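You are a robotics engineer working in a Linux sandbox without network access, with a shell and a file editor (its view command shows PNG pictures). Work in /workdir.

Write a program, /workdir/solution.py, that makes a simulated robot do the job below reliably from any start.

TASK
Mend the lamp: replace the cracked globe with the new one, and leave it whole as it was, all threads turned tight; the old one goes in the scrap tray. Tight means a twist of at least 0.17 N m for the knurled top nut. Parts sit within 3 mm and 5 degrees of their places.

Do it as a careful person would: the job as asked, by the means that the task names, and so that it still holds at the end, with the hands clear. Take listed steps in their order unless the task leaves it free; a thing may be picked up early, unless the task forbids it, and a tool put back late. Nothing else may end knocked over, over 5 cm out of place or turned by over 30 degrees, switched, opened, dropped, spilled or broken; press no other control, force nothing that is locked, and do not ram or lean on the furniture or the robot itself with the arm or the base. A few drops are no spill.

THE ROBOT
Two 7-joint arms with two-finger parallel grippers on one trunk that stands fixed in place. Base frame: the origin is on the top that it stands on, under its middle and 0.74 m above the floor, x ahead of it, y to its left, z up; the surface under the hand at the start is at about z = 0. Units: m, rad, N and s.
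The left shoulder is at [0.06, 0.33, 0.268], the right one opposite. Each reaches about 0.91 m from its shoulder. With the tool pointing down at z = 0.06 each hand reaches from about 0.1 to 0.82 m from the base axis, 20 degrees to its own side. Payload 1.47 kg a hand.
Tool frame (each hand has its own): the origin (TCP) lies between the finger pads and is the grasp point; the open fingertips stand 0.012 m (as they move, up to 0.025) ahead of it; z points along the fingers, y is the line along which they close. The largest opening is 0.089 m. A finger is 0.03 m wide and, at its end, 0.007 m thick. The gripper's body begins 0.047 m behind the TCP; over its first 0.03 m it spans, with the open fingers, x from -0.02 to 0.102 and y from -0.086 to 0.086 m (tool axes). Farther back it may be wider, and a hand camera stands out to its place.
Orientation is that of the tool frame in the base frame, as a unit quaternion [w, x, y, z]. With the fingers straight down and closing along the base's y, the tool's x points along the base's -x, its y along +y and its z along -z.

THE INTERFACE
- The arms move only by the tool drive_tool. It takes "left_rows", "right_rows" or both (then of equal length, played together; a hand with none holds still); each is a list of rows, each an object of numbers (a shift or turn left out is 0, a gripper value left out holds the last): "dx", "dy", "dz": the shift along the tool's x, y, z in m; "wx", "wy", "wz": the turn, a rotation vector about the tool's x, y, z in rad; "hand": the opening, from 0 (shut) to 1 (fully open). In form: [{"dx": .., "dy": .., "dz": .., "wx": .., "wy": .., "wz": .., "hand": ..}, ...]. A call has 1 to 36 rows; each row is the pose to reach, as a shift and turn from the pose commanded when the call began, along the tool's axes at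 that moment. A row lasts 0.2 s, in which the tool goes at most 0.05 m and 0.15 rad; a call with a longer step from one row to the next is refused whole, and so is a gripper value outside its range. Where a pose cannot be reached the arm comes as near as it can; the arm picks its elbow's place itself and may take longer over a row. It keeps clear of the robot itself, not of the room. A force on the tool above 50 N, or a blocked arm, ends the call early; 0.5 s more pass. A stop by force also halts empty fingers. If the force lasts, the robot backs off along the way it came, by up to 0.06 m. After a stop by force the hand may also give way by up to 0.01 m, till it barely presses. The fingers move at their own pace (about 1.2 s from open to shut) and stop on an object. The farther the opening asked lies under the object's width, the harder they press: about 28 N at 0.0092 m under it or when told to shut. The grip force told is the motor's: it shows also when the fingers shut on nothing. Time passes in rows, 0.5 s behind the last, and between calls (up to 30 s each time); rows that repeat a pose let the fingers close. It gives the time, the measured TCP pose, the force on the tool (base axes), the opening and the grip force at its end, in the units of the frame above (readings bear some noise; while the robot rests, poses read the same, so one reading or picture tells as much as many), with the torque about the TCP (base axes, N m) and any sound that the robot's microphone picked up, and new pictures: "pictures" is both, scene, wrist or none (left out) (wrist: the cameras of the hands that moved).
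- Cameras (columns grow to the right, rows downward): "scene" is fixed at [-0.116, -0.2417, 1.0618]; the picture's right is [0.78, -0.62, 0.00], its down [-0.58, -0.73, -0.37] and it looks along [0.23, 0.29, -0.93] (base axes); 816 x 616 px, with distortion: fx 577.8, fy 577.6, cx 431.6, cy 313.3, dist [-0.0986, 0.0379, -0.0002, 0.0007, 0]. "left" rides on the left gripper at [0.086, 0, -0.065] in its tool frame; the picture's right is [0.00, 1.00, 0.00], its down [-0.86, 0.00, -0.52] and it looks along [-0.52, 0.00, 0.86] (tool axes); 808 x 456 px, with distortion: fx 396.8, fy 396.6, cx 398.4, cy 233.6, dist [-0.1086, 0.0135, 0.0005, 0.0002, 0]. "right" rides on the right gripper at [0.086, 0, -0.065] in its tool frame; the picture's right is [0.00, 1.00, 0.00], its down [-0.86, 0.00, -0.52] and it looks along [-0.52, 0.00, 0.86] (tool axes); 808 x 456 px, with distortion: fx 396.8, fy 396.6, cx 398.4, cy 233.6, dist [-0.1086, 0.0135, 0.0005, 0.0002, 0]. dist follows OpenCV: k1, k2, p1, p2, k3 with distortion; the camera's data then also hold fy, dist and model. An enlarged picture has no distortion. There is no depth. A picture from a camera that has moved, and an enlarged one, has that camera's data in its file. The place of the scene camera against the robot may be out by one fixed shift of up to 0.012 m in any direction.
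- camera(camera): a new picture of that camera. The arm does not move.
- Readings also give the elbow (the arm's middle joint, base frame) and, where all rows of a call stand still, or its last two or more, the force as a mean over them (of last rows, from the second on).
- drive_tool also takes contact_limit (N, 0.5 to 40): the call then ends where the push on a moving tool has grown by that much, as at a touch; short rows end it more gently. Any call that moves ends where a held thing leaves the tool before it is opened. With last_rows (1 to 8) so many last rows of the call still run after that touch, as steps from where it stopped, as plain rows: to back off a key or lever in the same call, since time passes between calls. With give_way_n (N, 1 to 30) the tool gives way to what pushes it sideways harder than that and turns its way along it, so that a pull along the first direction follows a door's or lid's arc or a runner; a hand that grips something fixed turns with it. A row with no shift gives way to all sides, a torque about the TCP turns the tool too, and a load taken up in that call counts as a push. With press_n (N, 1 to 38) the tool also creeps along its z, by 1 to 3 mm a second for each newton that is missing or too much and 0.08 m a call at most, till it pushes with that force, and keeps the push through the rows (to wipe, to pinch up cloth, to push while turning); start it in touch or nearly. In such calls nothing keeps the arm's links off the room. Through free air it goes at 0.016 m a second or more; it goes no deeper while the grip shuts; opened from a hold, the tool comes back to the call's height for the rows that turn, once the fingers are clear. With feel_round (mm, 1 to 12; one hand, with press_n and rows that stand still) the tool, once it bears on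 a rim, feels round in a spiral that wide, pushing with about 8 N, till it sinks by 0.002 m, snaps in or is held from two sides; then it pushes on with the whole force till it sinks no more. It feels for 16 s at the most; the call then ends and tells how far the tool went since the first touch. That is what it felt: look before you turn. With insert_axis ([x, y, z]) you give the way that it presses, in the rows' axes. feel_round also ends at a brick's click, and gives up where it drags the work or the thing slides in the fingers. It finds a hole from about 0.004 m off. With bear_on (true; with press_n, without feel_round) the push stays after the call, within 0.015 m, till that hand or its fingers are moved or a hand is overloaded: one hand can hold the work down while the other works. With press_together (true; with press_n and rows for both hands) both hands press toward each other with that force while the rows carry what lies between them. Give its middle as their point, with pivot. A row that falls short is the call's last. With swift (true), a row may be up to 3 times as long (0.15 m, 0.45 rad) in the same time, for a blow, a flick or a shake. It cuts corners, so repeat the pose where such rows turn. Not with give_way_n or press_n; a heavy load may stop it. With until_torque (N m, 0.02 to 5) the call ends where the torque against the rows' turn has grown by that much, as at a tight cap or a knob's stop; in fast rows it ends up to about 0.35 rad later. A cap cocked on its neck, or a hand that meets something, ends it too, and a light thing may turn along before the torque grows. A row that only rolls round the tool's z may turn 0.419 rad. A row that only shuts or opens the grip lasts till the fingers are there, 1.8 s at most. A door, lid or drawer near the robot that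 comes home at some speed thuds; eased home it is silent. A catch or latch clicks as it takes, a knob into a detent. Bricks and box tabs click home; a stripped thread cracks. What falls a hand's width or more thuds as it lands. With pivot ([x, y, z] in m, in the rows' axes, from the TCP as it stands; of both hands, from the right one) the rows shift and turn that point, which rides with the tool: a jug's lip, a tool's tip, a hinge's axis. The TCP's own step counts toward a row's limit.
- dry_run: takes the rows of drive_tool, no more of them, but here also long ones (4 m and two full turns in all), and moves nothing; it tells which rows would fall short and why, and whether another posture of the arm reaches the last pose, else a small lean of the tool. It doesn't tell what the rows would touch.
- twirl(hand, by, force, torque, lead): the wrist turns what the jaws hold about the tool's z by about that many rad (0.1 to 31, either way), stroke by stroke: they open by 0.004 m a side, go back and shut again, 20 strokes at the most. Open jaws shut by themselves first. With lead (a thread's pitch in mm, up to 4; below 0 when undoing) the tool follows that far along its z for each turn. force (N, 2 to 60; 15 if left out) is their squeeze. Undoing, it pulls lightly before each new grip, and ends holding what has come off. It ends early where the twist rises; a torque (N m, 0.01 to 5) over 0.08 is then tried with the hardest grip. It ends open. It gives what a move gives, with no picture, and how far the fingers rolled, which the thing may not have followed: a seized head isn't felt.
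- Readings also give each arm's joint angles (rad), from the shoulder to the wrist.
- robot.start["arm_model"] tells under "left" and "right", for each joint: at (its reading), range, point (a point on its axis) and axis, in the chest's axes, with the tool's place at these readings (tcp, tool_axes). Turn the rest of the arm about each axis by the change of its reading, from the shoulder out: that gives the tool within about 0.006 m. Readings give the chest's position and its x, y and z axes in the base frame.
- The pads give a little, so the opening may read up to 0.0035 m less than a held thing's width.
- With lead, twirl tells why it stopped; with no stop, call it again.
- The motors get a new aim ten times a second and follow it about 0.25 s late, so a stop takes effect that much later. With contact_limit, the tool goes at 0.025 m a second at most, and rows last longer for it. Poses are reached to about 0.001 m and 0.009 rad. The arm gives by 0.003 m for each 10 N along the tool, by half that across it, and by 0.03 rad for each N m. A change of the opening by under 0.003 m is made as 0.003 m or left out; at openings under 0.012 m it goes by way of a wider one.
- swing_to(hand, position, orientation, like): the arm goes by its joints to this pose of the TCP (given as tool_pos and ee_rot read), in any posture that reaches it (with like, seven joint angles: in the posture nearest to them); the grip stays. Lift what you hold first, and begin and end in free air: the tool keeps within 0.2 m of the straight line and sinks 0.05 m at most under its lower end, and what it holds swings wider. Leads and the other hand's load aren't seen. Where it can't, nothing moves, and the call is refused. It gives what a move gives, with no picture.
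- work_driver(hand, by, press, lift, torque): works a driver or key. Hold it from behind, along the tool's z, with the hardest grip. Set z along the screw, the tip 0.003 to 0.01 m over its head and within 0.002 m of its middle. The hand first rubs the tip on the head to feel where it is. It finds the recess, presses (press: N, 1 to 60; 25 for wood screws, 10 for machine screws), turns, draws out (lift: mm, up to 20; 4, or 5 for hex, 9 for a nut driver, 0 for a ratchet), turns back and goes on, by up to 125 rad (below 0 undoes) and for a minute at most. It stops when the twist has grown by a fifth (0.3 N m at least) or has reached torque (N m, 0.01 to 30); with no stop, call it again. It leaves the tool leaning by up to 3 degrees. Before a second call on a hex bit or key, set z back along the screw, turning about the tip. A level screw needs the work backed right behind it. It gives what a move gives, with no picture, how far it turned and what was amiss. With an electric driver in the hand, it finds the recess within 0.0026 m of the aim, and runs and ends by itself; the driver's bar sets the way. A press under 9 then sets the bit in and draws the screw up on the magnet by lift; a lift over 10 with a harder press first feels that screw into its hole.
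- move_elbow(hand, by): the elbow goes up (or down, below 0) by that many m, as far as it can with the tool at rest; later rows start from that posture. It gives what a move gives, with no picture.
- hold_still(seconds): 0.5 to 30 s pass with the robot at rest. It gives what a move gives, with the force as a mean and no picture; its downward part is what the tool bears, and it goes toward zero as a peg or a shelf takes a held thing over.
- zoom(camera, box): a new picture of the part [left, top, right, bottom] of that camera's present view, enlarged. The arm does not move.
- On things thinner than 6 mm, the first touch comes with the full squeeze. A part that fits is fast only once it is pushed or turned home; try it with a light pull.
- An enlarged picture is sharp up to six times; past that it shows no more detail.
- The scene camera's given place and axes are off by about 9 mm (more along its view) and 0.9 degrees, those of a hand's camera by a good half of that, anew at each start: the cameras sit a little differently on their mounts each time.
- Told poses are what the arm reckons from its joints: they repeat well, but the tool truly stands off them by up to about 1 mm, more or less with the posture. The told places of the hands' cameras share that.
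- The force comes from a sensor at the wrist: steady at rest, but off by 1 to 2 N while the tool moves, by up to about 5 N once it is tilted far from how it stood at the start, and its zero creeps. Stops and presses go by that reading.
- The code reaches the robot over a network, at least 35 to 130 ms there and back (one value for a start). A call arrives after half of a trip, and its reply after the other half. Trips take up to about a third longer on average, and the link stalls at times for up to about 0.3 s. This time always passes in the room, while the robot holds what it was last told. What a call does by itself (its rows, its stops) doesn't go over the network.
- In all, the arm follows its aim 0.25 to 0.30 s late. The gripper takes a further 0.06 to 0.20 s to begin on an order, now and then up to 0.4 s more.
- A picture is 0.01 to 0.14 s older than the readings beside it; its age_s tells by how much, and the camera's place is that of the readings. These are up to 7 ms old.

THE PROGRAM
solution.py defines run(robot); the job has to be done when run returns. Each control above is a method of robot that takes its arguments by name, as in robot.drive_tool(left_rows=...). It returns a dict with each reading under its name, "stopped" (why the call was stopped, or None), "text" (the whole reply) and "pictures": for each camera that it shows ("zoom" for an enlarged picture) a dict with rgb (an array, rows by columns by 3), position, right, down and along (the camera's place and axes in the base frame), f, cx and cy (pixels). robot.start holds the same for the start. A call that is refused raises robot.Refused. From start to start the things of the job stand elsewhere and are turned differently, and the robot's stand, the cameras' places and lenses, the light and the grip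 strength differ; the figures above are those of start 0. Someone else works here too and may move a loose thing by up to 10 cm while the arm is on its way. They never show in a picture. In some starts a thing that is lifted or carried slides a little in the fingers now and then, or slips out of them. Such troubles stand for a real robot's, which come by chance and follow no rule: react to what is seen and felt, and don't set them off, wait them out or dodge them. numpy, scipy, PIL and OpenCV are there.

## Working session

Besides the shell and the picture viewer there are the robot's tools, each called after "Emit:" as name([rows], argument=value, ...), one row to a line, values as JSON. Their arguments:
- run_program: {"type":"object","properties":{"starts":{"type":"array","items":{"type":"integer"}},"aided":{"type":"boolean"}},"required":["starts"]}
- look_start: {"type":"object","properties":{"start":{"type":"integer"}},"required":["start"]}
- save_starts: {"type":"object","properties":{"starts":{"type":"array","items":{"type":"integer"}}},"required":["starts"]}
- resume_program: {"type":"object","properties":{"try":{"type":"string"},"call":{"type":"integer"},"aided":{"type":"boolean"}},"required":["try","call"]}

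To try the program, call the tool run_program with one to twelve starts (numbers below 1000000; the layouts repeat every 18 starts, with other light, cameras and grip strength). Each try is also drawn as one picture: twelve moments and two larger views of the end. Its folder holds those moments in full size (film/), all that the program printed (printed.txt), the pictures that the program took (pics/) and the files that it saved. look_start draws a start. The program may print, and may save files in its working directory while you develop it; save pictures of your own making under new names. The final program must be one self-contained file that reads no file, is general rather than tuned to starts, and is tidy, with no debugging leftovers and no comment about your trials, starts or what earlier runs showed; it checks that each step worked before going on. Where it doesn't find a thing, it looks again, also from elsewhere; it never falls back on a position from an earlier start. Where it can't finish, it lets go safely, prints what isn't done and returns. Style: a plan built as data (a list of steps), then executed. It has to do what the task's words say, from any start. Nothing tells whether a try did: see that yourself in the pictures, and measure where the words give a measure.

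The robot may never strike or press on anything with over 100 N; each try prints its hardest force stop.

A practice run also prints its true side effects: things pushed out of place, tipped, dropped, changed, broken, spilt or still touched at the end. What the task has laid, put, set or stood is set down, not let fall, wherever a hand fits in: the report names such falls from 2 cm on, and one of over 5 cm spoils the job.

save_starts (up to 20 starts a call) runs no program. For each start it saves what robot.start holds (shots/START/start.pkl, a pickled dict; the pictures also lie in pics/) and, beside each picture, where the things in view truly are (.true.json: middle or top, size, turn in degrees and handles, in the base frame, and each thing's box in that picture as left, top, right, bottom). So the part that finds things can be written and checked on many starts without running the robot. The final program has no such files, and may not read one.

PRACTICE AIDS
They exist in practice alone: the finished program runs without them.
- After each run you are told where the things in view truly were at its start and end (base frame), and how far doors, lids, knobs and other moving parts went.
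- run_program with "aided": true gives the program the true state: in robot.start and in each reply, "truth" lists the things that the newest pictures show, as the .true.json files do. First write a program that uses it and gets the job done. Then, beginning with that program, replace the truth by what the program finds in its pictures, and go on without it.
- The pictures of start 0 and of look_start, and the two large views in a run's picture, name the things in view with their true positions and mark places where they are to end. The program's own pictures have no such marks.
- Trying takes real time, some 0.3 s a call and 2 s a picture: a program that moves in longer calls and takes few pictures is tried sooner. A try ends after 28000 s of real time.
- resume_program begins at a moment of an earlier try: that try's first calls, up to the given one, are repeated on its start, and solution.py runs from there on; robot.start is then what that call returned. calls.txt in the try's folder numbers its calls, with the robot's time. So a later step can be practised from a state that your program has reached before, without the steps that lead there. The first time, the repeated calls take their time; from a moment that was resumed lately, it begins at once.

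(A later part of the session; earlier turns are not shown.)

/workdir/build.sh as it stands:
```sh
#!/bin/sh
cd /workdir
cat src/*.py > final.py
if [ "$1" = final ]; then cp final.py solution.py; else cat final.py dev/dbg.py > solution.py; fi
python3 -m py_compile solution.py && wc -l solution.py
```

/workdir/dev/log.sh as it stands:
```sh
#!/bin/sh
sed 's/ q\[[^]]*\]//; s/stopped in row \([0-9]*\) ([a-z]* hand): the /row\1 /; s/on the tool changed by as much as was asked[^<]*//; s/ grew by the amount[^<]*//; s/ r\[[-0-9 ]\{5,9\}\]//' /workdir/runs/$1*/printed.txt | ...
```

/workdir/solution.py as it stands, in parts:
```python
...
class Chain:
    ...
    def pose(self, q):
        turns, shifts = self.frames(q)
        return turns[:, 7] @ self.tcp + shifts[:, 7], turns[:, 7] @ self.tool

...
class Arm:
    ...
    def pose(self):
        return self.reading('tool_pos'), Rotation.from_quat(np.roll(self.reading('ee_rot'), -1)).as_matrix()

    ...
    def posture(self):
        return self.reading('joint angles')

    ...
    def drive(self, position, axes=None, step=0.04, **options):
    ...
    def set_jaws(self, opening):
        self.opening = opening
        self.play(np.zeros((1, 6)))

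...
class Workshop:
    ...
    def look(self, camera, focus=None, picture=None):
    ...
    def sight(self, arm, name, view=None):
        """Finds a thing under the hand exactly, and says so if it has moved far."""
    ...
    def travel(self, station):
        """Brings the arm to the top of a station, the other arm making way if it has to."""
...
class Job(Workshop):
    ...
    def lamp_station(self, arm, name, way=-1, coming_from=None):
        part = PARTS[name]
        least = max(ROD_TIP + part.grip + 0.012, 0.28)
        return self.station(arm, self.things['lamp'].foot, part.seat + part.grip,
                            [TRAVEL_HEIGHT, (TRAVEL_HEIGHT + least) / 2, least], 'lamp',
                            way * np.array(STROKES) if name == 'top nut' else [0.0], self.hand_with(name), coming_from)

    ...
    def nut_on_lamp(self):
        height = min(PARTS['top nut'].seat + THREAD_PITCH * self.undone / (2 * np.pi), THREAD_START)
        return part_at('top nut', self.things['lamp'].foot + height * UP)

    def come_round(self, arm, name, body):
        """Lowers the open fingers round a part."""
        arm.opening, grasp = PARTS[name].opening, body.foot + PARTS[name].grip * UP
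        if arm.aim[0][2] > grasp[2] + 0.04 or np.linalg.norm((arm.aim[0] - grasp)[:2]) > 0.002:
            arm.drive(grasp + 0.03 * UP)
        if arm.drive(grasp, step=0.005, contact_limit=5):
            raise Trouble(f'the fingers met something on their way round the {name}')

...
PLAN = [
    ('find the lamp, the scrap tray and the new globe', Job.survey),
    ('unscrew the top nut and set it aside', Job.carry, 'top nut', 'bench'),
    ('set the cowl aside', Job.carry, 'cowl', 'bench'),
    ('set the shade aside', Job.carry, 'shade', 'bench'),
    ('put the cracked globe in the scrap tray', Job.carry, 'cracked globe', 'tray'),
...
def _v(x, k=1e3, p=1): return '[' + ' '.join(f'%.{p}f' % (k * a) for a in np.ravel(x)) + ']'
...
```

Emit:
resume_program(try="015_start2", call=164, aided=true)

```text
start 2: the program ran to its end; ended at 468 s after 48 calls; force stops 0; side effects: none; picture: runs/018_start2/film.png
truly, at the start (base frame, m): new globe middle [0.407, 0.001, 0.04], turned 32.0 degrees; lamp shade middle [0.438, -0.198, 0.179], turned 135.0 degrees; vent cowl middle [0.438, -0.198, 0.207], turned 135.0 degrees; knurled top nut middle [0.438, -0.198, 0.224], turned 135.0 degrees; cracked globe middle [0.438, -0.198, 0.134], turned 135.0 degrees; scrap tray top [0.587, -0.428, 0.004], turned 137.0 degrees; lamp leaflet middle [0.31, -0.516, 0.133], turned 133.0 degrees; lamp tank middle [0.438, -0.198, 0.112], turned 135.0 degrees; scrap tray middle [0.587, -0.428, 0.02], turned 137.0 degrees
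truly, at the end (base frame, m): new globe middle [0.439, -0.205, 0.134], turned -112.0 degrees; lamp shade middle [0.44, -0.205, 0.178], turned 47.0 degrees; vent cowl middle [0.44, -0.205, 0.207], turned -25.0 degrees; knurled top nut middle [0.439, -0.204, 0.223], turned 118.0 degrees; cracked globe middle [0.586, -0.426, 0.044], turned 104.0 degrees; scrap tray top [0.587, -0.428, 0.004], turned 137.0 degrees; lamp tank middle [0.439, -0.204, 0.112], turned 25.0 degrees; lamp leaflet middle [0.31, -0.516, 0.133], turned 133.0 degrees; scrap tray middle [0.587, -0.428, 0.02], turned 137.0 degrees
9 -0.24 0.04 2.25 0.00 1.13 -1.20]
twist [-0.19 -0.01  0.06]
  #199 t455 r rows1 wz0.06  p[439.6 -202.5 241.6] e[3.9 1.0 8.4] r[7 -10 4] w23.1 F[1.0 0.9 8.9] T0.06 q[0.28 -0.24 0.04 2.26 0.01 1.12 -1.14]
twist [-0.11 -0.02  0.06]
  #200 t456 r rows1 wz0.06  p[439.7 -202.5 241.6] e[3.4 0.9 9.3] r[5 -11 6] w23.1 F[0.9 1.2 9.1] T0.07 q[0.27 -0.24 0.05 2.26 0.01 1.12 -1.08]
twist [-0.14 -0.06  0.07]
  #201 t456 r rows1 wz0.06  p[439.9 -202.5 241.5] e[3.1 0.7 10.0] r[5 -8 6] w23.1 F[-3.0 0.0 11.7] T0.08 q[0.27 -0.24 0.05 2.25 0.01 1.12 -1.02]
twist [-0.07 -0.15  0.08]
  #202 t457 r rows1 wz0.06  p[439.8 -202.5 241.4] e[3.8 0.9 9.1] r[6 -10 6] w23.1 F[1.2 0.3 9.3] T0.11 q[0.26 -0.24 0.06 2.26 0.01 1.12 -0.96]
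twist [-0.13 -0.04  0.11]
  #203 t458 r rows1 wz0.06  p[439.8 -202.5 241.4] e[3.2 1.0 9.8] r[4 -11 9] w23.1 F[0.5 0.3 10.6] T0.12 q[0.26 -0.24 0.07 2.26 0.01 1.12 -0.91]
twist [-0.17  0.    0.12]
  #204 t459 r rows1 wz0.06  p[439.9 -202.5 241.3] e[2.9 1.1 9.6] r[5 -12 4] w23.1 F[-3.0 -0.2 11.9] T0.11 q[0.25 -0.24 0.07 2.26 0.01 1.12 -0.84]
twist [-0.1   0.01  0.11]
  #205 t460 r rows1 wz0.06  p[439.9 -202.5 241.2] e[3.8 1.4 8.6] r[3 -13 5] w23.1 F[1.2 0.8 9.0] T0.13 q[0.24 -0.24 0.08 2.26 0.01 1.12 -0.79]
twist [0.03 0.03 0.13]
  #206 t460 r rows1 wz0.06  p[440.0 -202.6 241.2] e[3.2 1.2 9.4] r[6 -14 9] w23.1 F[0.4 0.7 10.7] T0.16 q[0.24 -0.24 0.08 2.26 0.02 1.12 -0.73]
twist [-0.19  0.01  0.16]
  #207 t461 r rows1 wz0.06  p[440.1 -202.6 241.2] e[2.9 1.2 9.2] r[3 -10 7] w23.1 F[-1.4 -0.2 9.9] T0.18 q[0.23 -0.24 0.09 2.26 0.02 1.12 -0.67]
twist [-0.11 -0.03  0.18]
  #208 t462 r rows1 wz0.06  p[440.1 -202.7 241.1] e[3.2 1.4 9.4] r[7 -13 13] w23.1 F[0.7 1.8 10.6] T0.22 q[0.23 -0.24 0.09 2.26 0.02 1.12 -0.62]
twist [-0.12 -0.02  0.22]
  #209 t463 r rows1 wz0.06  p[440.1 -202.6 241.3] e[2.8 1.0 9.5] r[4 -12 8] w23.1 F[-2.6 -0.3 11.6] T0.25 q[0.22 -0.24 0.10 2.26 0.02 1.12 -0.55]
twist [ 0.   -0.01  0.25]
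  #210 t464 r rows4 wz0.00  p[439.6 -202.6 241.3] e[-0.4 -0.4 -1.1] r[-4 0 5] w23.1 F[-0.4 0.5 -7.0] T0.03 q[0.22 -0.23 0.10 2.25 0.02 1.13 -0.55] <new [439 -205 134] y-112 t0>
  #211 t467 r rows1 wz0.00  p[439.8 -202.5 240.2] e[-0.2 -0.3 -2.2] r[-4 0 2] w44.5 F[-0.4 0.3 -0.4] T0.00 q[0.22 -0.23 0.10 2.25 0.02 1.13 -0.55]
==== step 10 take the hands clear at call 211
  #212 t468 r rows3 wz0.00  p[439.9 -202.4 340.8] e[-0.1 -0.2 0.8] r[-4 0 2] w44.5 F[-0.1 0.3 -1.0] T0.00 q[0.21 -0.26 0.10 1.99 0.02 1.42 -0.55]
The lamp is mended.
real 324 cpu 3 sim 468.4 pics 33
```

```bash
cd /workdir && dev/log.sh 018 330 | head -75; ls runs/018_start2 | head -20
```

```text
[[-3.0543 -2.0246 -3.0543 -0.0524 -3.0543 -1.6581 -3.0543]
 [ 3.0543  2.0595  3.0543  3.1591  3.0543  3.1067  3.0543]]
 travel right cost 3.9 roll 4.0
  #165 t342 r swing  p[439.3 -198.0 340.0] e[0.5 -0.2 0.0] w45.2 F[-0.7 0.6 -0.9] T0.00
  #166 camera {'camera': 'right'}
    fit lamp v[31] foot[439.1 -197.8 -0.0] d[0.3 -0.0 -0.0] tilt[-0 -0] found 0.81
  #167 t343 r rows2 wz0.00  p[439.0 -198.3 276.5] e[-0.1 -0.5 0.1] w45.2 F[-0.4 0.3 -0.5] T0.00
  #168 t345 r rows6 wz-0.00 {'contact': 5} p[438.9 -197.9 245.7] e[-0.2 -0.1 -0.7] w45.2 F[-0.3 0.7 -0.3] T0.01
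  #169 t350 r rows15 wz4.00 {'give_wa': 1, 'until_t': 0.07} p[440.2 -197.0 245.8] e[1.1 0.8 0.1] w23.1 F[0.9 -0.8 -1.0] T0.02 <new [440 -199 135] y-4 t1> <shade [440 -199 179] y155 t1> <cowl [440 -199 208] y84 t1> <nut [439 -199 229] y-163 t1> <tank [440 -199 113] y133 t1>
rolled 4.001926041679397 30.95382286283411 27.4 [ 0.0077 -0.0035 -1.    ]
  #170 t353 r rows12 wz-4.00  p[439.7 -196.7 245.1] e[-0.5 0.3 -0.7] w33.5 F[-0.2 0.5 -0.7] T0.01 <shade [441 -201 179] y155 t0> <cowl [441 -201 207] y84 t0> <nut [441 -200 228] y-163 t0>
  #171 t359 r rows15 wz4.00 {'give_wa': 1, 'until_t': 0.07} p[439.8 -200.1 245.3] e[-0.4 -3.1 0.1] w23.1 F[-0.6 2.6 -0.9] T0.01 <new [442 -197 135] y-14 t1> <shade [443 -198 179] y146 t1> <cowl [443 -198 208] y74 t1> <nut [442 -198 228] y-27 t1> <tank [442 -196 113] y123 t1>
rolled 4.000045036609576 26.95377782622453 28.0 [-0.0079  0.0098 -0.9999]
  #172 t362 r rows12 wz-4.00  p[440.0 -200.9 245.6] e[0.2 -0.8 0.3] w33.5 F[-0.7 0.4 -0.9] T0.00 <shade [442 -196 179] y146 t0> <cowl [442 -196 207] y74 t0> <nut [442 -195 228] y-6 t0>
  #173 t368 r rows15 wz4.00 {'give_wa': 1, 'until_t': 0.07} p[440.5 -199.2 245.7] e[0.7 0.9 1.0] w24.8 F[-0.7 -0.5 -0.7] T-0.01 <new [436 -204 134] y-41 t0> <shade [436 -204 179] y119 t0> <cowl [436 -204 207] y47 t0> <nut [437 -203 227] y125 t0> <tank [437 -203 112] y97 t0>
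rolled 4.0000573887420785 22.953720437482453 27.4 [ 0.0007 -0.0019 -1.    ]
  #174 t371 r rows12 wz-4.00  p[441.0 -199.7 247.1] e[0.5 -0.5 1.4] w34.1 F[-0.6 0.4 -0.7] T0.00 <shade [438 -203 179] y119 t0> <cowl [438 -203 207] y47 t0>
  #175 t376 r rows15 wz4.00 {'give_wa': 1, 'until_t': 0.07} p[439.0 -200.6 245.8] e[-1.5 -1.4 0.7] w24.4 F[-0.5 0.6 -0.7] T0.01 <new [443 -199 134] y-59 t0> <shade [443 -199 179] y101 t0> <cowl [443 -199 207] y29 t0> <nut [442 -198 227] y-83 t0> <tank [442 -198 112] y79 t0>
rolled 3.997467306860817 18.956253130621636 28.0 [-0.0056 -0.0021 -1.    ]
  #176 t380 r rows12 wz-4.00  p[438.5 -200.1 246.8] e[-0.5 0.5 1.0] w33.5 F[-0.6 0.3 -0.7] T0.00
  #177 t386 r rows15 wz4.00 {'give_wa': 1, 'until_t': 0.07} p[441.9 -199.6 246.8] e[2.9 1.0 1.6] w24.8 F[-0.1 -1.5 -0.6] T0.00 <new [441 -202 134] y-64 t0> <shade [441 -202 179] y95 t0> <cowl [441 -202 207] y23 t0> <nut [440 -201 226] y49 t0> <tank [440 -202 112] y73 t0>
rolled 3.997473283633953 14.958779846987683 27.8 [-0.0005 -0.0044 -1.    ]
  #178 t389 r rows12 wz-4.00  p[441.4 -199.1 247.3] e[-0.5 0.5 0.5] w34.1 F[-0.5 0.2 -0.8] T0.00
  #179 t394 r rows15 wz4.00 {'give_wa': 1, 'until_t': 0.07} p[440.3 -202.9 246.8] e[-1.6 -3.3 0.6] w24.8 F[-1.2 2.2 -2.6] T-0.02 <new [443 -201 134] y-70 t0> <shade [443 -201 179] y90 t0> <cowl [443 -201 207] y18 t0> <nut [442 -201 226] y179 t0> <tank [442 -200 113] y68 t0>
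rolled 4.006302955927815 10.952476891059868 27.9 [-0.0126 -0.0004 -0.9999]
  #180 t398 r rows12 wz-4.01  p[439.9 -203.2 248.1] e[-0.4 -0.3 1.3] w34.1 F[-0.6 0.3 -0.6] T0.00
  #181 t404 r rows15 wz4.00 {'give_wa': 1, 'until_t': 0.07} p[442.0 -202.1 248.4] e[1.7 0.8 2.2] w24.8 F[-2.2 -0.5 -0.9] T0.02 <new [439 -206 134] y-85 t0> <shade [440 -206 179] y75 t0> <cowl [440 -206 207] y3 t0> <nut [439 -205 225] y-50 t0> <tank [439 -205 112] y53 t0>
rolled 3.9936531146238625 6.958823776436006 27.7 [-0.0037 -0.0014 -1.    ]
  #182 t408 r rows12 wz-3.99  p[441.7 -202.3 249.1] e[-0.3 -0.2 0.7] w34.1 F[-0.3 0.8 -0.8] T0.00
  #183 t419 r rows35 wz4.00 {'give_wa': 1, 'until_t': 0.07} p[437.9 -204.2 248.2] e[-4.1 -2.1 0.4] w24.4 F[0.1 0.5 -1.2] T-0.01 <new [441 -203 134] y-106 t0> <shade [441 -203 179] y54 t0> <cowl [441 -203 207] y-18 t0> <nut [441 -202 224] y98 t0> <tank [441 -202 112] y32 t0>
rolled 4.001870656460547 2.9569531199754593 27.7 [-0.0073 -0.0091 -0.9999]
  #184 t423 r rows12 wz-4.00  p[437.8 -204.1 249.1] e[-0.1 0.1 0.9] w33.5 F[-0.7 0.5 -0.5] T0.00
  #185 t434 r rows35 wz4.00 {'give_wa': 1, 'until_t': 0.07} p[442.0 -201.1 248.9] e[4.1 3.1 1.3] w24.8 F[0.8 -0.6 -0.7] T0.00
rolled 4.000014992470185 -1.043061872494726 27.6 [ 0.0009 -0.0082 -1.    ]
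  #186 t438 r rows12 wz-4.00  p[441.3 -200.4 248.9] e[-0.7 0.7 0.0] w33.5 F[-0.4 0.3 -0.7] T0.00
  #187 t442 r rows35 wz4.00 {'give_wa': 1, 'until_t': 0.07} p[441.7 -202.4 248.6] e[-0.3 -1.3 0.3] r[-6 23 2643] w24.8 F[-1.3 1.0 -0.7] T-0.05 STOP row14 torque<tank [440 -203 112] y25 t0>
rolled 1.35694099685755 -2.400002869352276 28.1 [ 0.0031 -0.0097 -0.9999]
  #188 t444 r rows5 wz-1.36  p[442.0 -202.3 248.5] e[0.3 0.1 -0.1] w34.1 F[-0.5 0.4 -0.6] T0.01
  #189 camera {'camera': 'right'}
    fit lamp v[32] foot[439.7 -204.8 -0.0] d[0.6 -7.0 -0.0] tilt[-0 -0] found 0.82
  #190 t446 r rows1 wz0.00  p[441.4 -202.2 242.4] e[-0.3 0.2 -0.1] w34.1 F[-0.6 0.6 -0.6] T0.00
  #191 t447 r rows2 wz0.00 {'give_wa': 1} p[440.0 -202.2 242.4] e[-1.7 0.2 -0.1] w24.1 F[-1.9 0.4 -0.8] T-0.02
  #192 t449 r rows1 wz0.00  p[439.8 -202.3 242.4] e[0.3 -0.0 0.1] w24.1 F[-0.5 0.6 -3.1] T-0.02 <shade [440 -205 179] y48 t0> <cowl [440 -205 207] y-24 t0> <nut [440 -204 224] y152 t0>
  #193 t450 r rows1 wz0.00  p[439.9 -202.3 242.4] e[0.3 -0.0 3.4] w24.1 F[-2.3 -0.1 0.1] T-0.01
  #194 t450 r rows1 wz0.00  p[440.0 -202.2 242.4] e[1.0 0.3 6.6] w24.1 F[-4.3 -0.7 6.5] T-0.04
  #195 t451 r rows1 wz0.00  p[439.7 -202.3 242.3] e[2.1 0.7 7.6] w23.7 F[-1.5 1.1 8.3] T-0.06
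  #196 t452 r rows1 wz0.00  p[439.7 -202.3 241.9] e[2.4 0.5 8.5] w23.1 F[-1.6 0.7 9.3] T-0.04
  #197 t453 r rows1 wz0.00  p[439.7 -202.3 241.9] e[2.8 0.5 9.2] w23.1 F[-1.5 0.7 9.4] T-0.03
  #198 t454 r rows1 wz0.06  p[439.8 -202.3 241.9] e[3.2 0.4 9.8] w23.1 F[-3.1 -1.5 12.1] T0.06
twist [-0.19 -0.01  0.06]
  #199 t455 r rows1 wz0.06  p[439.6 -202.5 241.6] e[3.9 1.0 8.4] w23.1 F[1.0 0.9 8.9] T0.06
twist [-0.11 -0.02  0.06]
  #200 t456 r rows1 wz0.06  p[439.7 -202.5 241.6] e[3.4 0.9 9.3] w23.1 F[0.9 1.2 9.1] T0.07
twist [-0.14 -0.06  0.07]
  #201 t456 r rows1 wz0.06  p[439.9 -202.5 241.5] e[3.1 0.7 10.0] w23.1 F[-3.0 0.0 11.7] T0.08
twist [-0.07 -0.15  0.08]
  #202 t457 r rows1 wz0.06  p[439.8 -202.5 241.4] e[3.8 0.9 9.1] w23.1 F[1.2 0.3 9.3] T0.11
twist [-0.13 -0.04  0.11]
  #203 t458 r rows1 wz0.06  p[439.8 -202.5 241.4] e[3.2 1.0 9.8] w23.1 F[0.5 0.3 10.6] T0.12
twist [-0.17  0.    0.12]
  #204 t459 r rows1 wz0.06  p[439.9 -202.5 241.3] e[2.9 1.1 9.6] w23.1 F[-3.0 -0.2 11.9] T0.11
twist [-0.1   0.01  0.11]
  #205 t460 r rows1 wz0.06  p[439.9 -202.5 241.2] e[3.8 1.4 8.6] w23.1 F[1.2 0.8 9.0] T0.13
twist [0.03 0.03 0.13]
  #206 t460 r rows1 wz0.06  p[440.0 -202.6 241.2] e[3.2 1.2 9.4] w23.1 F[0.4 0.7 10.7] T0.16
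twist [-0.19  0.01  0.16]
  #207 t461 r rows1 wz0.06  p[440.1 -202.6 241.2] e[2.9 1.2 9.2] w23.1 F[-1.4 -0.2 9.9] T0.18
twist [-0.11 -0.03  0.18]
  #208 t462 r rows1 wz0.06  p[440.1 -202.7 241.1] e[3.2 1.4 9.4] w23.1 F[0.7 1.8 10.6] T0.22
twist [-0.12 -0.02  0.22]
  #209 t463 r rows1 wz0.06  p[440.1 -202.6 241.3] e[2.8 1.0 9.5] w23.1 F[-2.6 -0.3 11.6] T0.25
twist [ 0.   -0.01  0.25]
  #210 t464 r rows4 wz0.00  p[439.6 -202.6 241.3] e[-0.4 -0.4 -1.1] w23.1 F[-0.4 0.5 -7.0] T0.03 <new [439 -205 134] y-112 t0>
  #211 t467 r rows1 wz0.00  p[439.8 -202.5 240.2] e[-0.2 -0.3 -2.2] w44.5 F[-0.4 0.3 -0.4] T0.00
==== step 10 take the hands clear at call 211
calls.txt
film
film.png
pics
printed.txt
solution.py
state_10_call211.pkl
view_031.pkl
view_032.pkl
```

```bash
cd /workdir && cat > dev/exp1.py <<'EOF'

def _exp(job):
    station = min((job.lamp_station(arm, 'top nut', 1) for arm in job.arms), key=job.reluctance)
    arm = station.arm
    job.travel(station); job.sight(arm, 'lamp'); job.come_round(arm, 'top nut', job.nut_on_lamp())
    def twirl(**kw):
        r = job.robot.twirl(hand=arm.side, **kw); job.readings.update(r); arm.aim = arm.pose; arm.opening = arm.width
        print('twirl', kw, r['time'], _v(arm.pose[0]), arm.posture[6], arm.width, r['stopped'], [l for l in r['text'].split('\n') if not l.startswith(('left_', 'right_', 'chest', 'time'))][:3])
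        job.look(arm.side)
    arm.drive(arm.aim[0] + [0.0007, -0.0007, 0])
    for k in range(2): twirl(by=6.2, lead=1.0, torque=0.06)
    job.sight(arm, 'lamp'); job.undone -= 12.4
    arm.drive(job.nut_on_lamp().foot + [0.001, 0.001, 0.0268])
    for k in range(2): twirl(by=6.2, lead=1.0, torque=0.06, force=8)
    job.sight(arm, 'lamp'); job.undone -= 12.4
    arm.drive(job.nut_on_lamp().foot + [0., 0.0, 0.0268])
    twirl(by=20, lead=1.0, torque=0.06)
    arm.set_jaws(0.045)
PLAN[9] = ('exp', _exp)
EOF
./build.sh; cat dev/exp1.py >> solution.py
```

```text
1511 solution.py
```

Emit:
resume_program(try="015_start2", call=164, aided=true)

```text
start 2: the program ran to its end; ended at 510 s after 21 calls; force stops 0; side effects: none; picture: runs/019_start2/film.png
truly, at the start (base frame, m): new globe middle [0.407, 0.001, 0.04], turned 32.0 degrees; lamp shade middle [0.438, -0.198, 0.179], turned 135.0 degrees; vent cowl middle [0.438, -0.198, 0.207], turned 135.0 degrees; knurled top nut middle [0.438, -0.198, 0.224], turned 135.0 degrees; cracked globe middle [0.438, -0.198, 0.134], turned 135.0 degrees; scrap tray top [0.587, -0.428, 0.004], turned 137.0 degrees; lamp leaflet middle [0.31, -0.516, 0.133], turned 133.0 degrees; lamp tank middle [0.438, -0.198, 0.112], turned 135.0 degrees; scrap tray middle [0.587, -0.428, 0.02], turned 137.0 degrees
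truly, at the end (base frame, m): new globe middle [0.442, -0.195, 0.134], turned -9.0 degrees; lamp shade middle [0.442, -0.196, 0.179], turned 151.0 degrees; vent cowl middle [0.442, -0.196, 0.207], turned 79.0 degrees; knurled top nut middle [0.441, -0.195, 0.223], turned -108.0 degrees; cracked globe middle [0.586, -0.426, 0.044], turned 104.0 degrees; scrap tray top [0.587, -0.428, 0.004], turned 137.0 degrees; lamp tank middle [0.441, -0.195, 0.112], turned 129.0 degrees; lamp leaflet middle [0.31, -0.516, 0.133], turned 133.0 degrees; scrap tray middle [0.587, -0.428, 0.02], turned 137.0 degrees
0.2 0.6 -0.6] T0.00 q[0.09 -0.27 0.21 2.00 0.06 1.41 -1.29]
  #166 camera {'camera': 'right'}
    fit lamp v[31] foot[439.1 -197.8 -0.0] d[0.4 -0.1 -0.0] tilt[-0 -0] found 0.78
  #167 t343 r rows2 wz0.00  p[439.2 -197.9 276.1] e[0.1 -0.1 -0.3] r[1 1 0] w45.2 F[-0.8 0.4 -0.5] T0.01 q[0.10 -0.26 0.21 2.17 0.06 1.23 -1.29]
  #168 t345 r rows6 wz-0.00 {'contact': 5} p[439.2 -198.0 246.2] e[0.1 -0.2 -0.2] r[3 0 0] w45.2 F[-0.1 0.5 -0.4] T0.00 q[0.10 -0.24 0.21 2.24 0.06 1.14 -1.29]
  #169 t346 r rows1 wz-0.00  p[440.3 -199.0 246.1] e[0.5 -0.5 -0.3] r[3 0 0] w45.2 F[-0.3 0.7 -0.4] T0.00 q[0.10 -0.24 0.21 2.24 0.06 1.14 -1.29]
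twirl {'by': 6.2, 'lead': 1.0, 'torque': 0.06} 367.9 [439.2 -196.3 244.9] 1.695 0.0364 None ['fingers rolled: 6.196', 'strokes: 3']
  #171 camera {'camera': 'right'}
twirl {'by': 6.2, 'lead': 1.0, 'torque': 0.06} 397.0 [439.2 -196.6 243.9] 1.627 0.0356 None ['fingers rolled: 6.196', 'strokes: 3']
  #173 camera {'camera': 'right'}
  #174 camera {'camera': 'right'}
    fit lamp v[34] foot[439.7 -197.3 -0.0] d[0.6 0.5 -0.0] tilt[0 -0] found 0.64
  #175 t398 r rows1 wz0.00  p[440.3 -196.5 243.9] e[-0.4 -0.2 -0.5] r[0 0 0] w35.6 F[-0.5 0.4 -0.8] T0.00 q[-0.09 -0.25 0.39 2.23 0.11 1.14 1.63]
twirl {'by': 6.2, 'lead': 1.0, 'torque': 0.06, 'force': 8} 428.0 [440.5 -196.5 242.4] 1.545 0.0356 None ['fingers rolled: 6.196', 'strokes: 4']
  #177 camera {'camera': 'right'}
twirl {'by': 6.2, 'lead': 1.0, 'torque': 0.06, 'force': 8} 456.7 [440.5 -196.6 241.0] 1.461 0.0356 None ['fingers rolled: 6.196', 'strokes: 3']
  #179 camera {'camera': 'right'}
  #180 camera {'camera': 'right'}
    fit lamp v[37] foot[441.1 -197.0 -0.0] d[1.4 0.3 -0.0] tilt[0 -0] found 0.70
  #181 t458 r rows1 wz0.00  p[441.3 -196.4 242.4] e[0.2 0.6 -0.0] r[0 0 0] w35.6 F[-0.3 0.8 -0.5] T0.01 q[-0.00 -0.24 0.31 2.24 0.10 1.13 1.46]
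twirl {'by': 20, 'lead': 1.0, 'torque': 0.06} 507.1 [440.4 -195.2 240.6] 0.607 0.036 the twist at the wrist rose to the torque asked for ['fingers rolled: 9.285', 'strokes: 6', 'stopped: the twist at the wrist rose to the torque asked for']
  #183 camera {'camera': 'right'}
  #184 t508 r rows1 wz0.00  p[440.3 -195.2 240.6] e[-0.1 0.0 0.0] r[0 0 0] w44.9 F[-0.4 0.5 -0.5] T0.01 q[-0.39 -0.30 0.66 2.24 0.22 1.14 0.61]
==== step 10 take the hands clear at call 184
  #185 t510 r rows3 wz0.00  p[439.6 -195.2 340.2] e[-0.8 0.0 0.2] r[2 -0 -0] w44.9 F[-0.4 0.2 -0.7] T0.01 q[-0.39 -0.33 0.60 1.99 0.20 1.43 0.61]
The lamp is mended.
real 348 cpu 4 sim 509.6 pics 39
```

```bash
cd /workdir && dev/log.sh 019 530 | head -75
```

```text
 travel right cost 3.9 roll 4.0
  #165 t342 r swing  p[438.8 -197.9 339.5] e[0.0 -0.1 -0.5] w45.2 F[-0.2 0.6 -0.6] T0.00
  #166 camera {'camera': 'right'}
    fit lamp v[31] foot[439.1 -197.8 -0.0] d[0.4 -0.1 -0.0] tilt[-0 -0] found 0.78
  #167 t343 r rows2 wz0.00  p[439.2 -197.9 276.1] e[0.1 -0.1 -0.3] w45.2 F[-0.8 0.4 -0.5] T0.01
  #168 t345 r rows6 wz-0.00 {'contact': 5} p[439.2 -198.0 246.2] e[0.1 -0.2 -0.2] w45.2 F[-0.1 0.5 -0.4] T0.00
  #169 t346 r rows1 wz-0.00  p[440.3 -199.0 246.1] e[0.5 -0.5 -0.3] w45.2 F[-0.3 0.7 -0.4] T0.00
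twirl {'by': 6.2, 'lead': 1.0, 'torque': 0.06} 367.9 [439.2 -196.3 244.9] 1.695 0.0364 None ['fingers rolled: 6.196', 'strokes: 3']
  #171 camera {'camera': 'right'}
twirl {'by': 6.2, 'lead': 1.0, 'torque': 0.06} 397.0 [439.2 -196.6 243.9] 1.627 0.0356 None ['fingers rolled: 6.196', 'strokes: 3']
  #173 camera {'camera': 'right'}
  #174 camera {'camera': 'right'}
    fit lamp v[34] foot[439.7 -197.3 -0.0] d[0.6 0.5 -0.0] tilt[0 -0] found 0.64
  #175 t398 r rows1 wz0.00  p[440.3 -196.5 243.9] e[-0.4 -0.2 -0.5] w35.6 F[-0.5 0.4 -0.8] T0.00
twirl {'by': 6.2, 'lead': 1.0, 'torque': 0.06, 'force': 8} 428.0 [440.5 -196.5 242.4] 1.545 0.0356 None ['fingers rolled: 6.196', 'strokes: 4']
  #177 camera {'camera': 'right'}
twirl {'by': 6.2, 'lead': 1.0, 'torque': 0.06, 'force': 8} 456.7 [440.5 -196.6 241.0] 1.461 0.0356 None ['fingers rolled: 6.196', 'strokes: 3']
  #179 camera {'camera': 'right'}
  #180 camera {'camera': 'right'}
    fit lamp v[37] foot[441.1 -197.0 -0.0] d[1.4 0.3 -0.0] tilt[0 -0] found 0.70
  #181 t458 r rows1 wz0.00  p[441.3 -196.4 242.4] e[0.2 0.6 -0.0] w35.6 F[-0.3 0.8 -0.5] T0.01
twirl {'by': 20, 'lead': 1.0, 'torque': 0.06} 507.1 [440.4 -195.2 240.6] 0.607 0.036 the twist at the wrist rose to the torque asked for ['fingers rolled: 9.285', 'strokes: 6', 'stopped: the twist at the wrist rose to the torque asked for']
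  #183 camera {'camera': 'right'}
  #184 t508 r rows1 wz0.00  p[440.3 -195.2 240.6] e[-0.1 0.0 0.0] w44.9 F[-0.4 0.5 -0.5] T0.01
==== step 10 take the hands clear at call 184
  #185 t510 r rows3 wz0.00  p[439.6 -195.2 340.2] e[-0.8 0.0 0.2] w44.9 F[-0.4 0.2 -0.7] T0.01
The lamp is mended.
real 348 cpu 4 sim 509.6 pics 39
```

```bash
cd /workdir && grep -il twirl runs/*/printed.txt; grep -h -i -B1 -A3 "twirl" runs/00*/printed.txt runs/01[0-4]*/printed.txt | cut -c1-330 | head -70; grep -h twirl runs/0*/calls.txt | cut -c1-200 | head -30
```

```text
runs/004_start2/printed.txt
runs/008_start2/printed.txt
runs/019_start2/printed.txt
    >> ["right joints allow a turn about the tool's z of: [0.0, -6.283]"]
[twirl] t=69.0 p=[0.438, -0.1968, 0.2442] dp=[0.  1.2 3.2] dR=[0.     0.     2.5569] F=[0.0, 0.4, -0.6] T=[-0.06, 0.0, 0.0] w=0.0364 g=0.1 q=[-0.606, -0.375, 0.843, 2.236, 0.302, 1.18, 1.192] stop=None
    >> ['fingers rolled: -12.008', 'strokes: 6']
      T knurled top nut [0.438, -0.197, 0.225] 94.0 0 [0.215, 0.234] {}
[twirl] t=122.0 p=[0.4381, -0.1975, 0.2465] dp=[ 0.1 -0.7  2.3] dR=[0.0065 0.0054 2.5744] F=[-0.1, 0.8, -0.4] T=[-0.11, -0.01, -0.01] w=0.0356 g=0.0 q=[0.122, -0.241, 0.199, 2.234, 0.051, 1.15, -1.173] stop=None
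    >> ['fingers rolled: -12.008', 'strokes: 5']
      T knurled top nut [0.438, -0.197, 0.227] 61.0 0 [0.217, 0.236] {}
[twirl] t=183.4 p=[0.4382, -0.197, 0.2484] dp=[0.1 0.5 1.9] dR=[-0.0174  0.0018 -0.5682] F=[0.1, 0.4, -0.4] T=[-0.06, 0.01, 0.0] w=0.0356 g=0.1 q=[0.18, -0.23, 0.15, 2.218, 0.028, 1.169, -0.583] stop=None
    >> ['fingers rolled: -12.008', 'strokes: 6']
      T knurled top nut [0.438, -0.197, 0.229] 29.0 0 [0.219, 0.238] {}
[twirl] t=218.8 p=[0.4384, -0.1966, 0.2547] dp=[0.2 0.4 6.3] dR=[0.0271 0.0319 2.1012] F=[-0.2, 0.3, -1.0] T=[-0.04, -0.02, 0.0] w=0.0231 g=28.4 q=[0.414, -0.232, -0.063, 2.204, -0.026, 1.187, -2.639] stop=it has come off its thread and is still held
    >> ['fingers rolled: -8.378', 'strokes: 4', 'stopped: it has come off its thread and is still held']
      T knurled top nut [0.438, -0.197, 0.234] 149.0 2 [0.224, 0.245] {}
[lift] t=220.2 p=[0.4378, -0.1969, 0.2848] dp=[-0.6 -0.3  0.1] dR=[0. 0. 0.] F=[-0.4, 0.2, -1.0] T=[-0.04, -0.05, 0.0] w=0.0231 g=27.8 q=[0.414, -0.248, -0.063, 2.133, -0.026, 1.274, -2.639] stop=None
--
move 40.2 [0.4367, -0.1975, 0.2371] [-0.001, 0.907, -0.421, 0.001] [-0.7, 1.8, 2.6] [0.03, -0.04, 0.02] 0.036 [0.147, -0.246, 0.176, 2.269, 0.049, 1.114, 1.164] [('nut', [0.439, -0.198, 0.224], 169.0, 0), ('tank', [0.439, -0.198, 0.112], 136.0, 0)] None
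twirl 107.5 [0.4381, -0.1968, 0.2412] [0.004, 0.001, 1.0, 0.002] [0.0, 0.1, -0.2] [-0.01, -0.01, 0.0] 0.038 [0.489, -0.246, -0.14, 2.26, -0.038, 1.117, -2.77] [('nut', [0.438, -0.197, 0.226], 37.0, 0), ('tank', [0.438, -0.197, 0.112], 144.0, 0)] None
['chest axes: [[1.0, 0.0, 0.0], [0.0, 1.0, 0.0], [0.0, 0.0, 1.0]]', 'fingers rolled: -16.581', 'strokes: 6'] 98.65012216567993
twirl 170.3 [0.4381, -0.196, 0.243] [0.001, 0.0, 1.0, 0.006] [0.1, 0.4, -0.4] [-0.06, 0.02, 0.0] 0.0376 [0.478, -0.244, -0.134, 2.251, -0.023, 1.126, -2.782] [('nut', [0.438, -0.196, 0.228], 34.0, 0), ('tank', [0.438, -0.196, 0.112], 146.0, 0)] None
['chest axes: [[1.0, 0.0, 0.0], [0.0, 1.0, 0.0], [0.0, 0.0, 1.0]]', 'fingers rolled: -12.566', 'strokes: 5'] 187.51310968399048
lift 171.6 [0.4378, -0.1959, 0.2633] [0.001, 0.0, 1.0, 0.007] [0.1, 0.8, -0.9] [-0.11, 0.01, 0.0] 0.0376 [0.478, -0.258, -0.131, 2.208, -0.024, 1.185, -2.78] [('nut', [0.438, -0.196, 0.228], 34.0, 0), ('tank', [0.438, -0.196, 0.112], 146.0, 0)] None
move 177.0 [0.4385, -0.1979, 0.2797] [0.0, 0.987, 0.162, 0.0] [0.0, 0.6, -0.5] [-0.09, 0.0, 0.0] 0.0376 [0.159, -0.264, 0.159, 2.161, 0.044, 1.241, -0.028] [('nut', [0.438, -0.196, 0.228], 34.0, 0), ('tank', [0.438, -0.196, 0.112], 146.0, 0)] None
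7 69.0 s twirl
9 122.0 s twirl
11 183.4 s twirl
13 218.8 s twirl
27 107.5 s twirl
28 170.3 s twirl
170 367.9 s twirl
172 397.0 s twirl
176 428.0 s twirl
178 456.7 s twirl
182 507.1 s twirl
```

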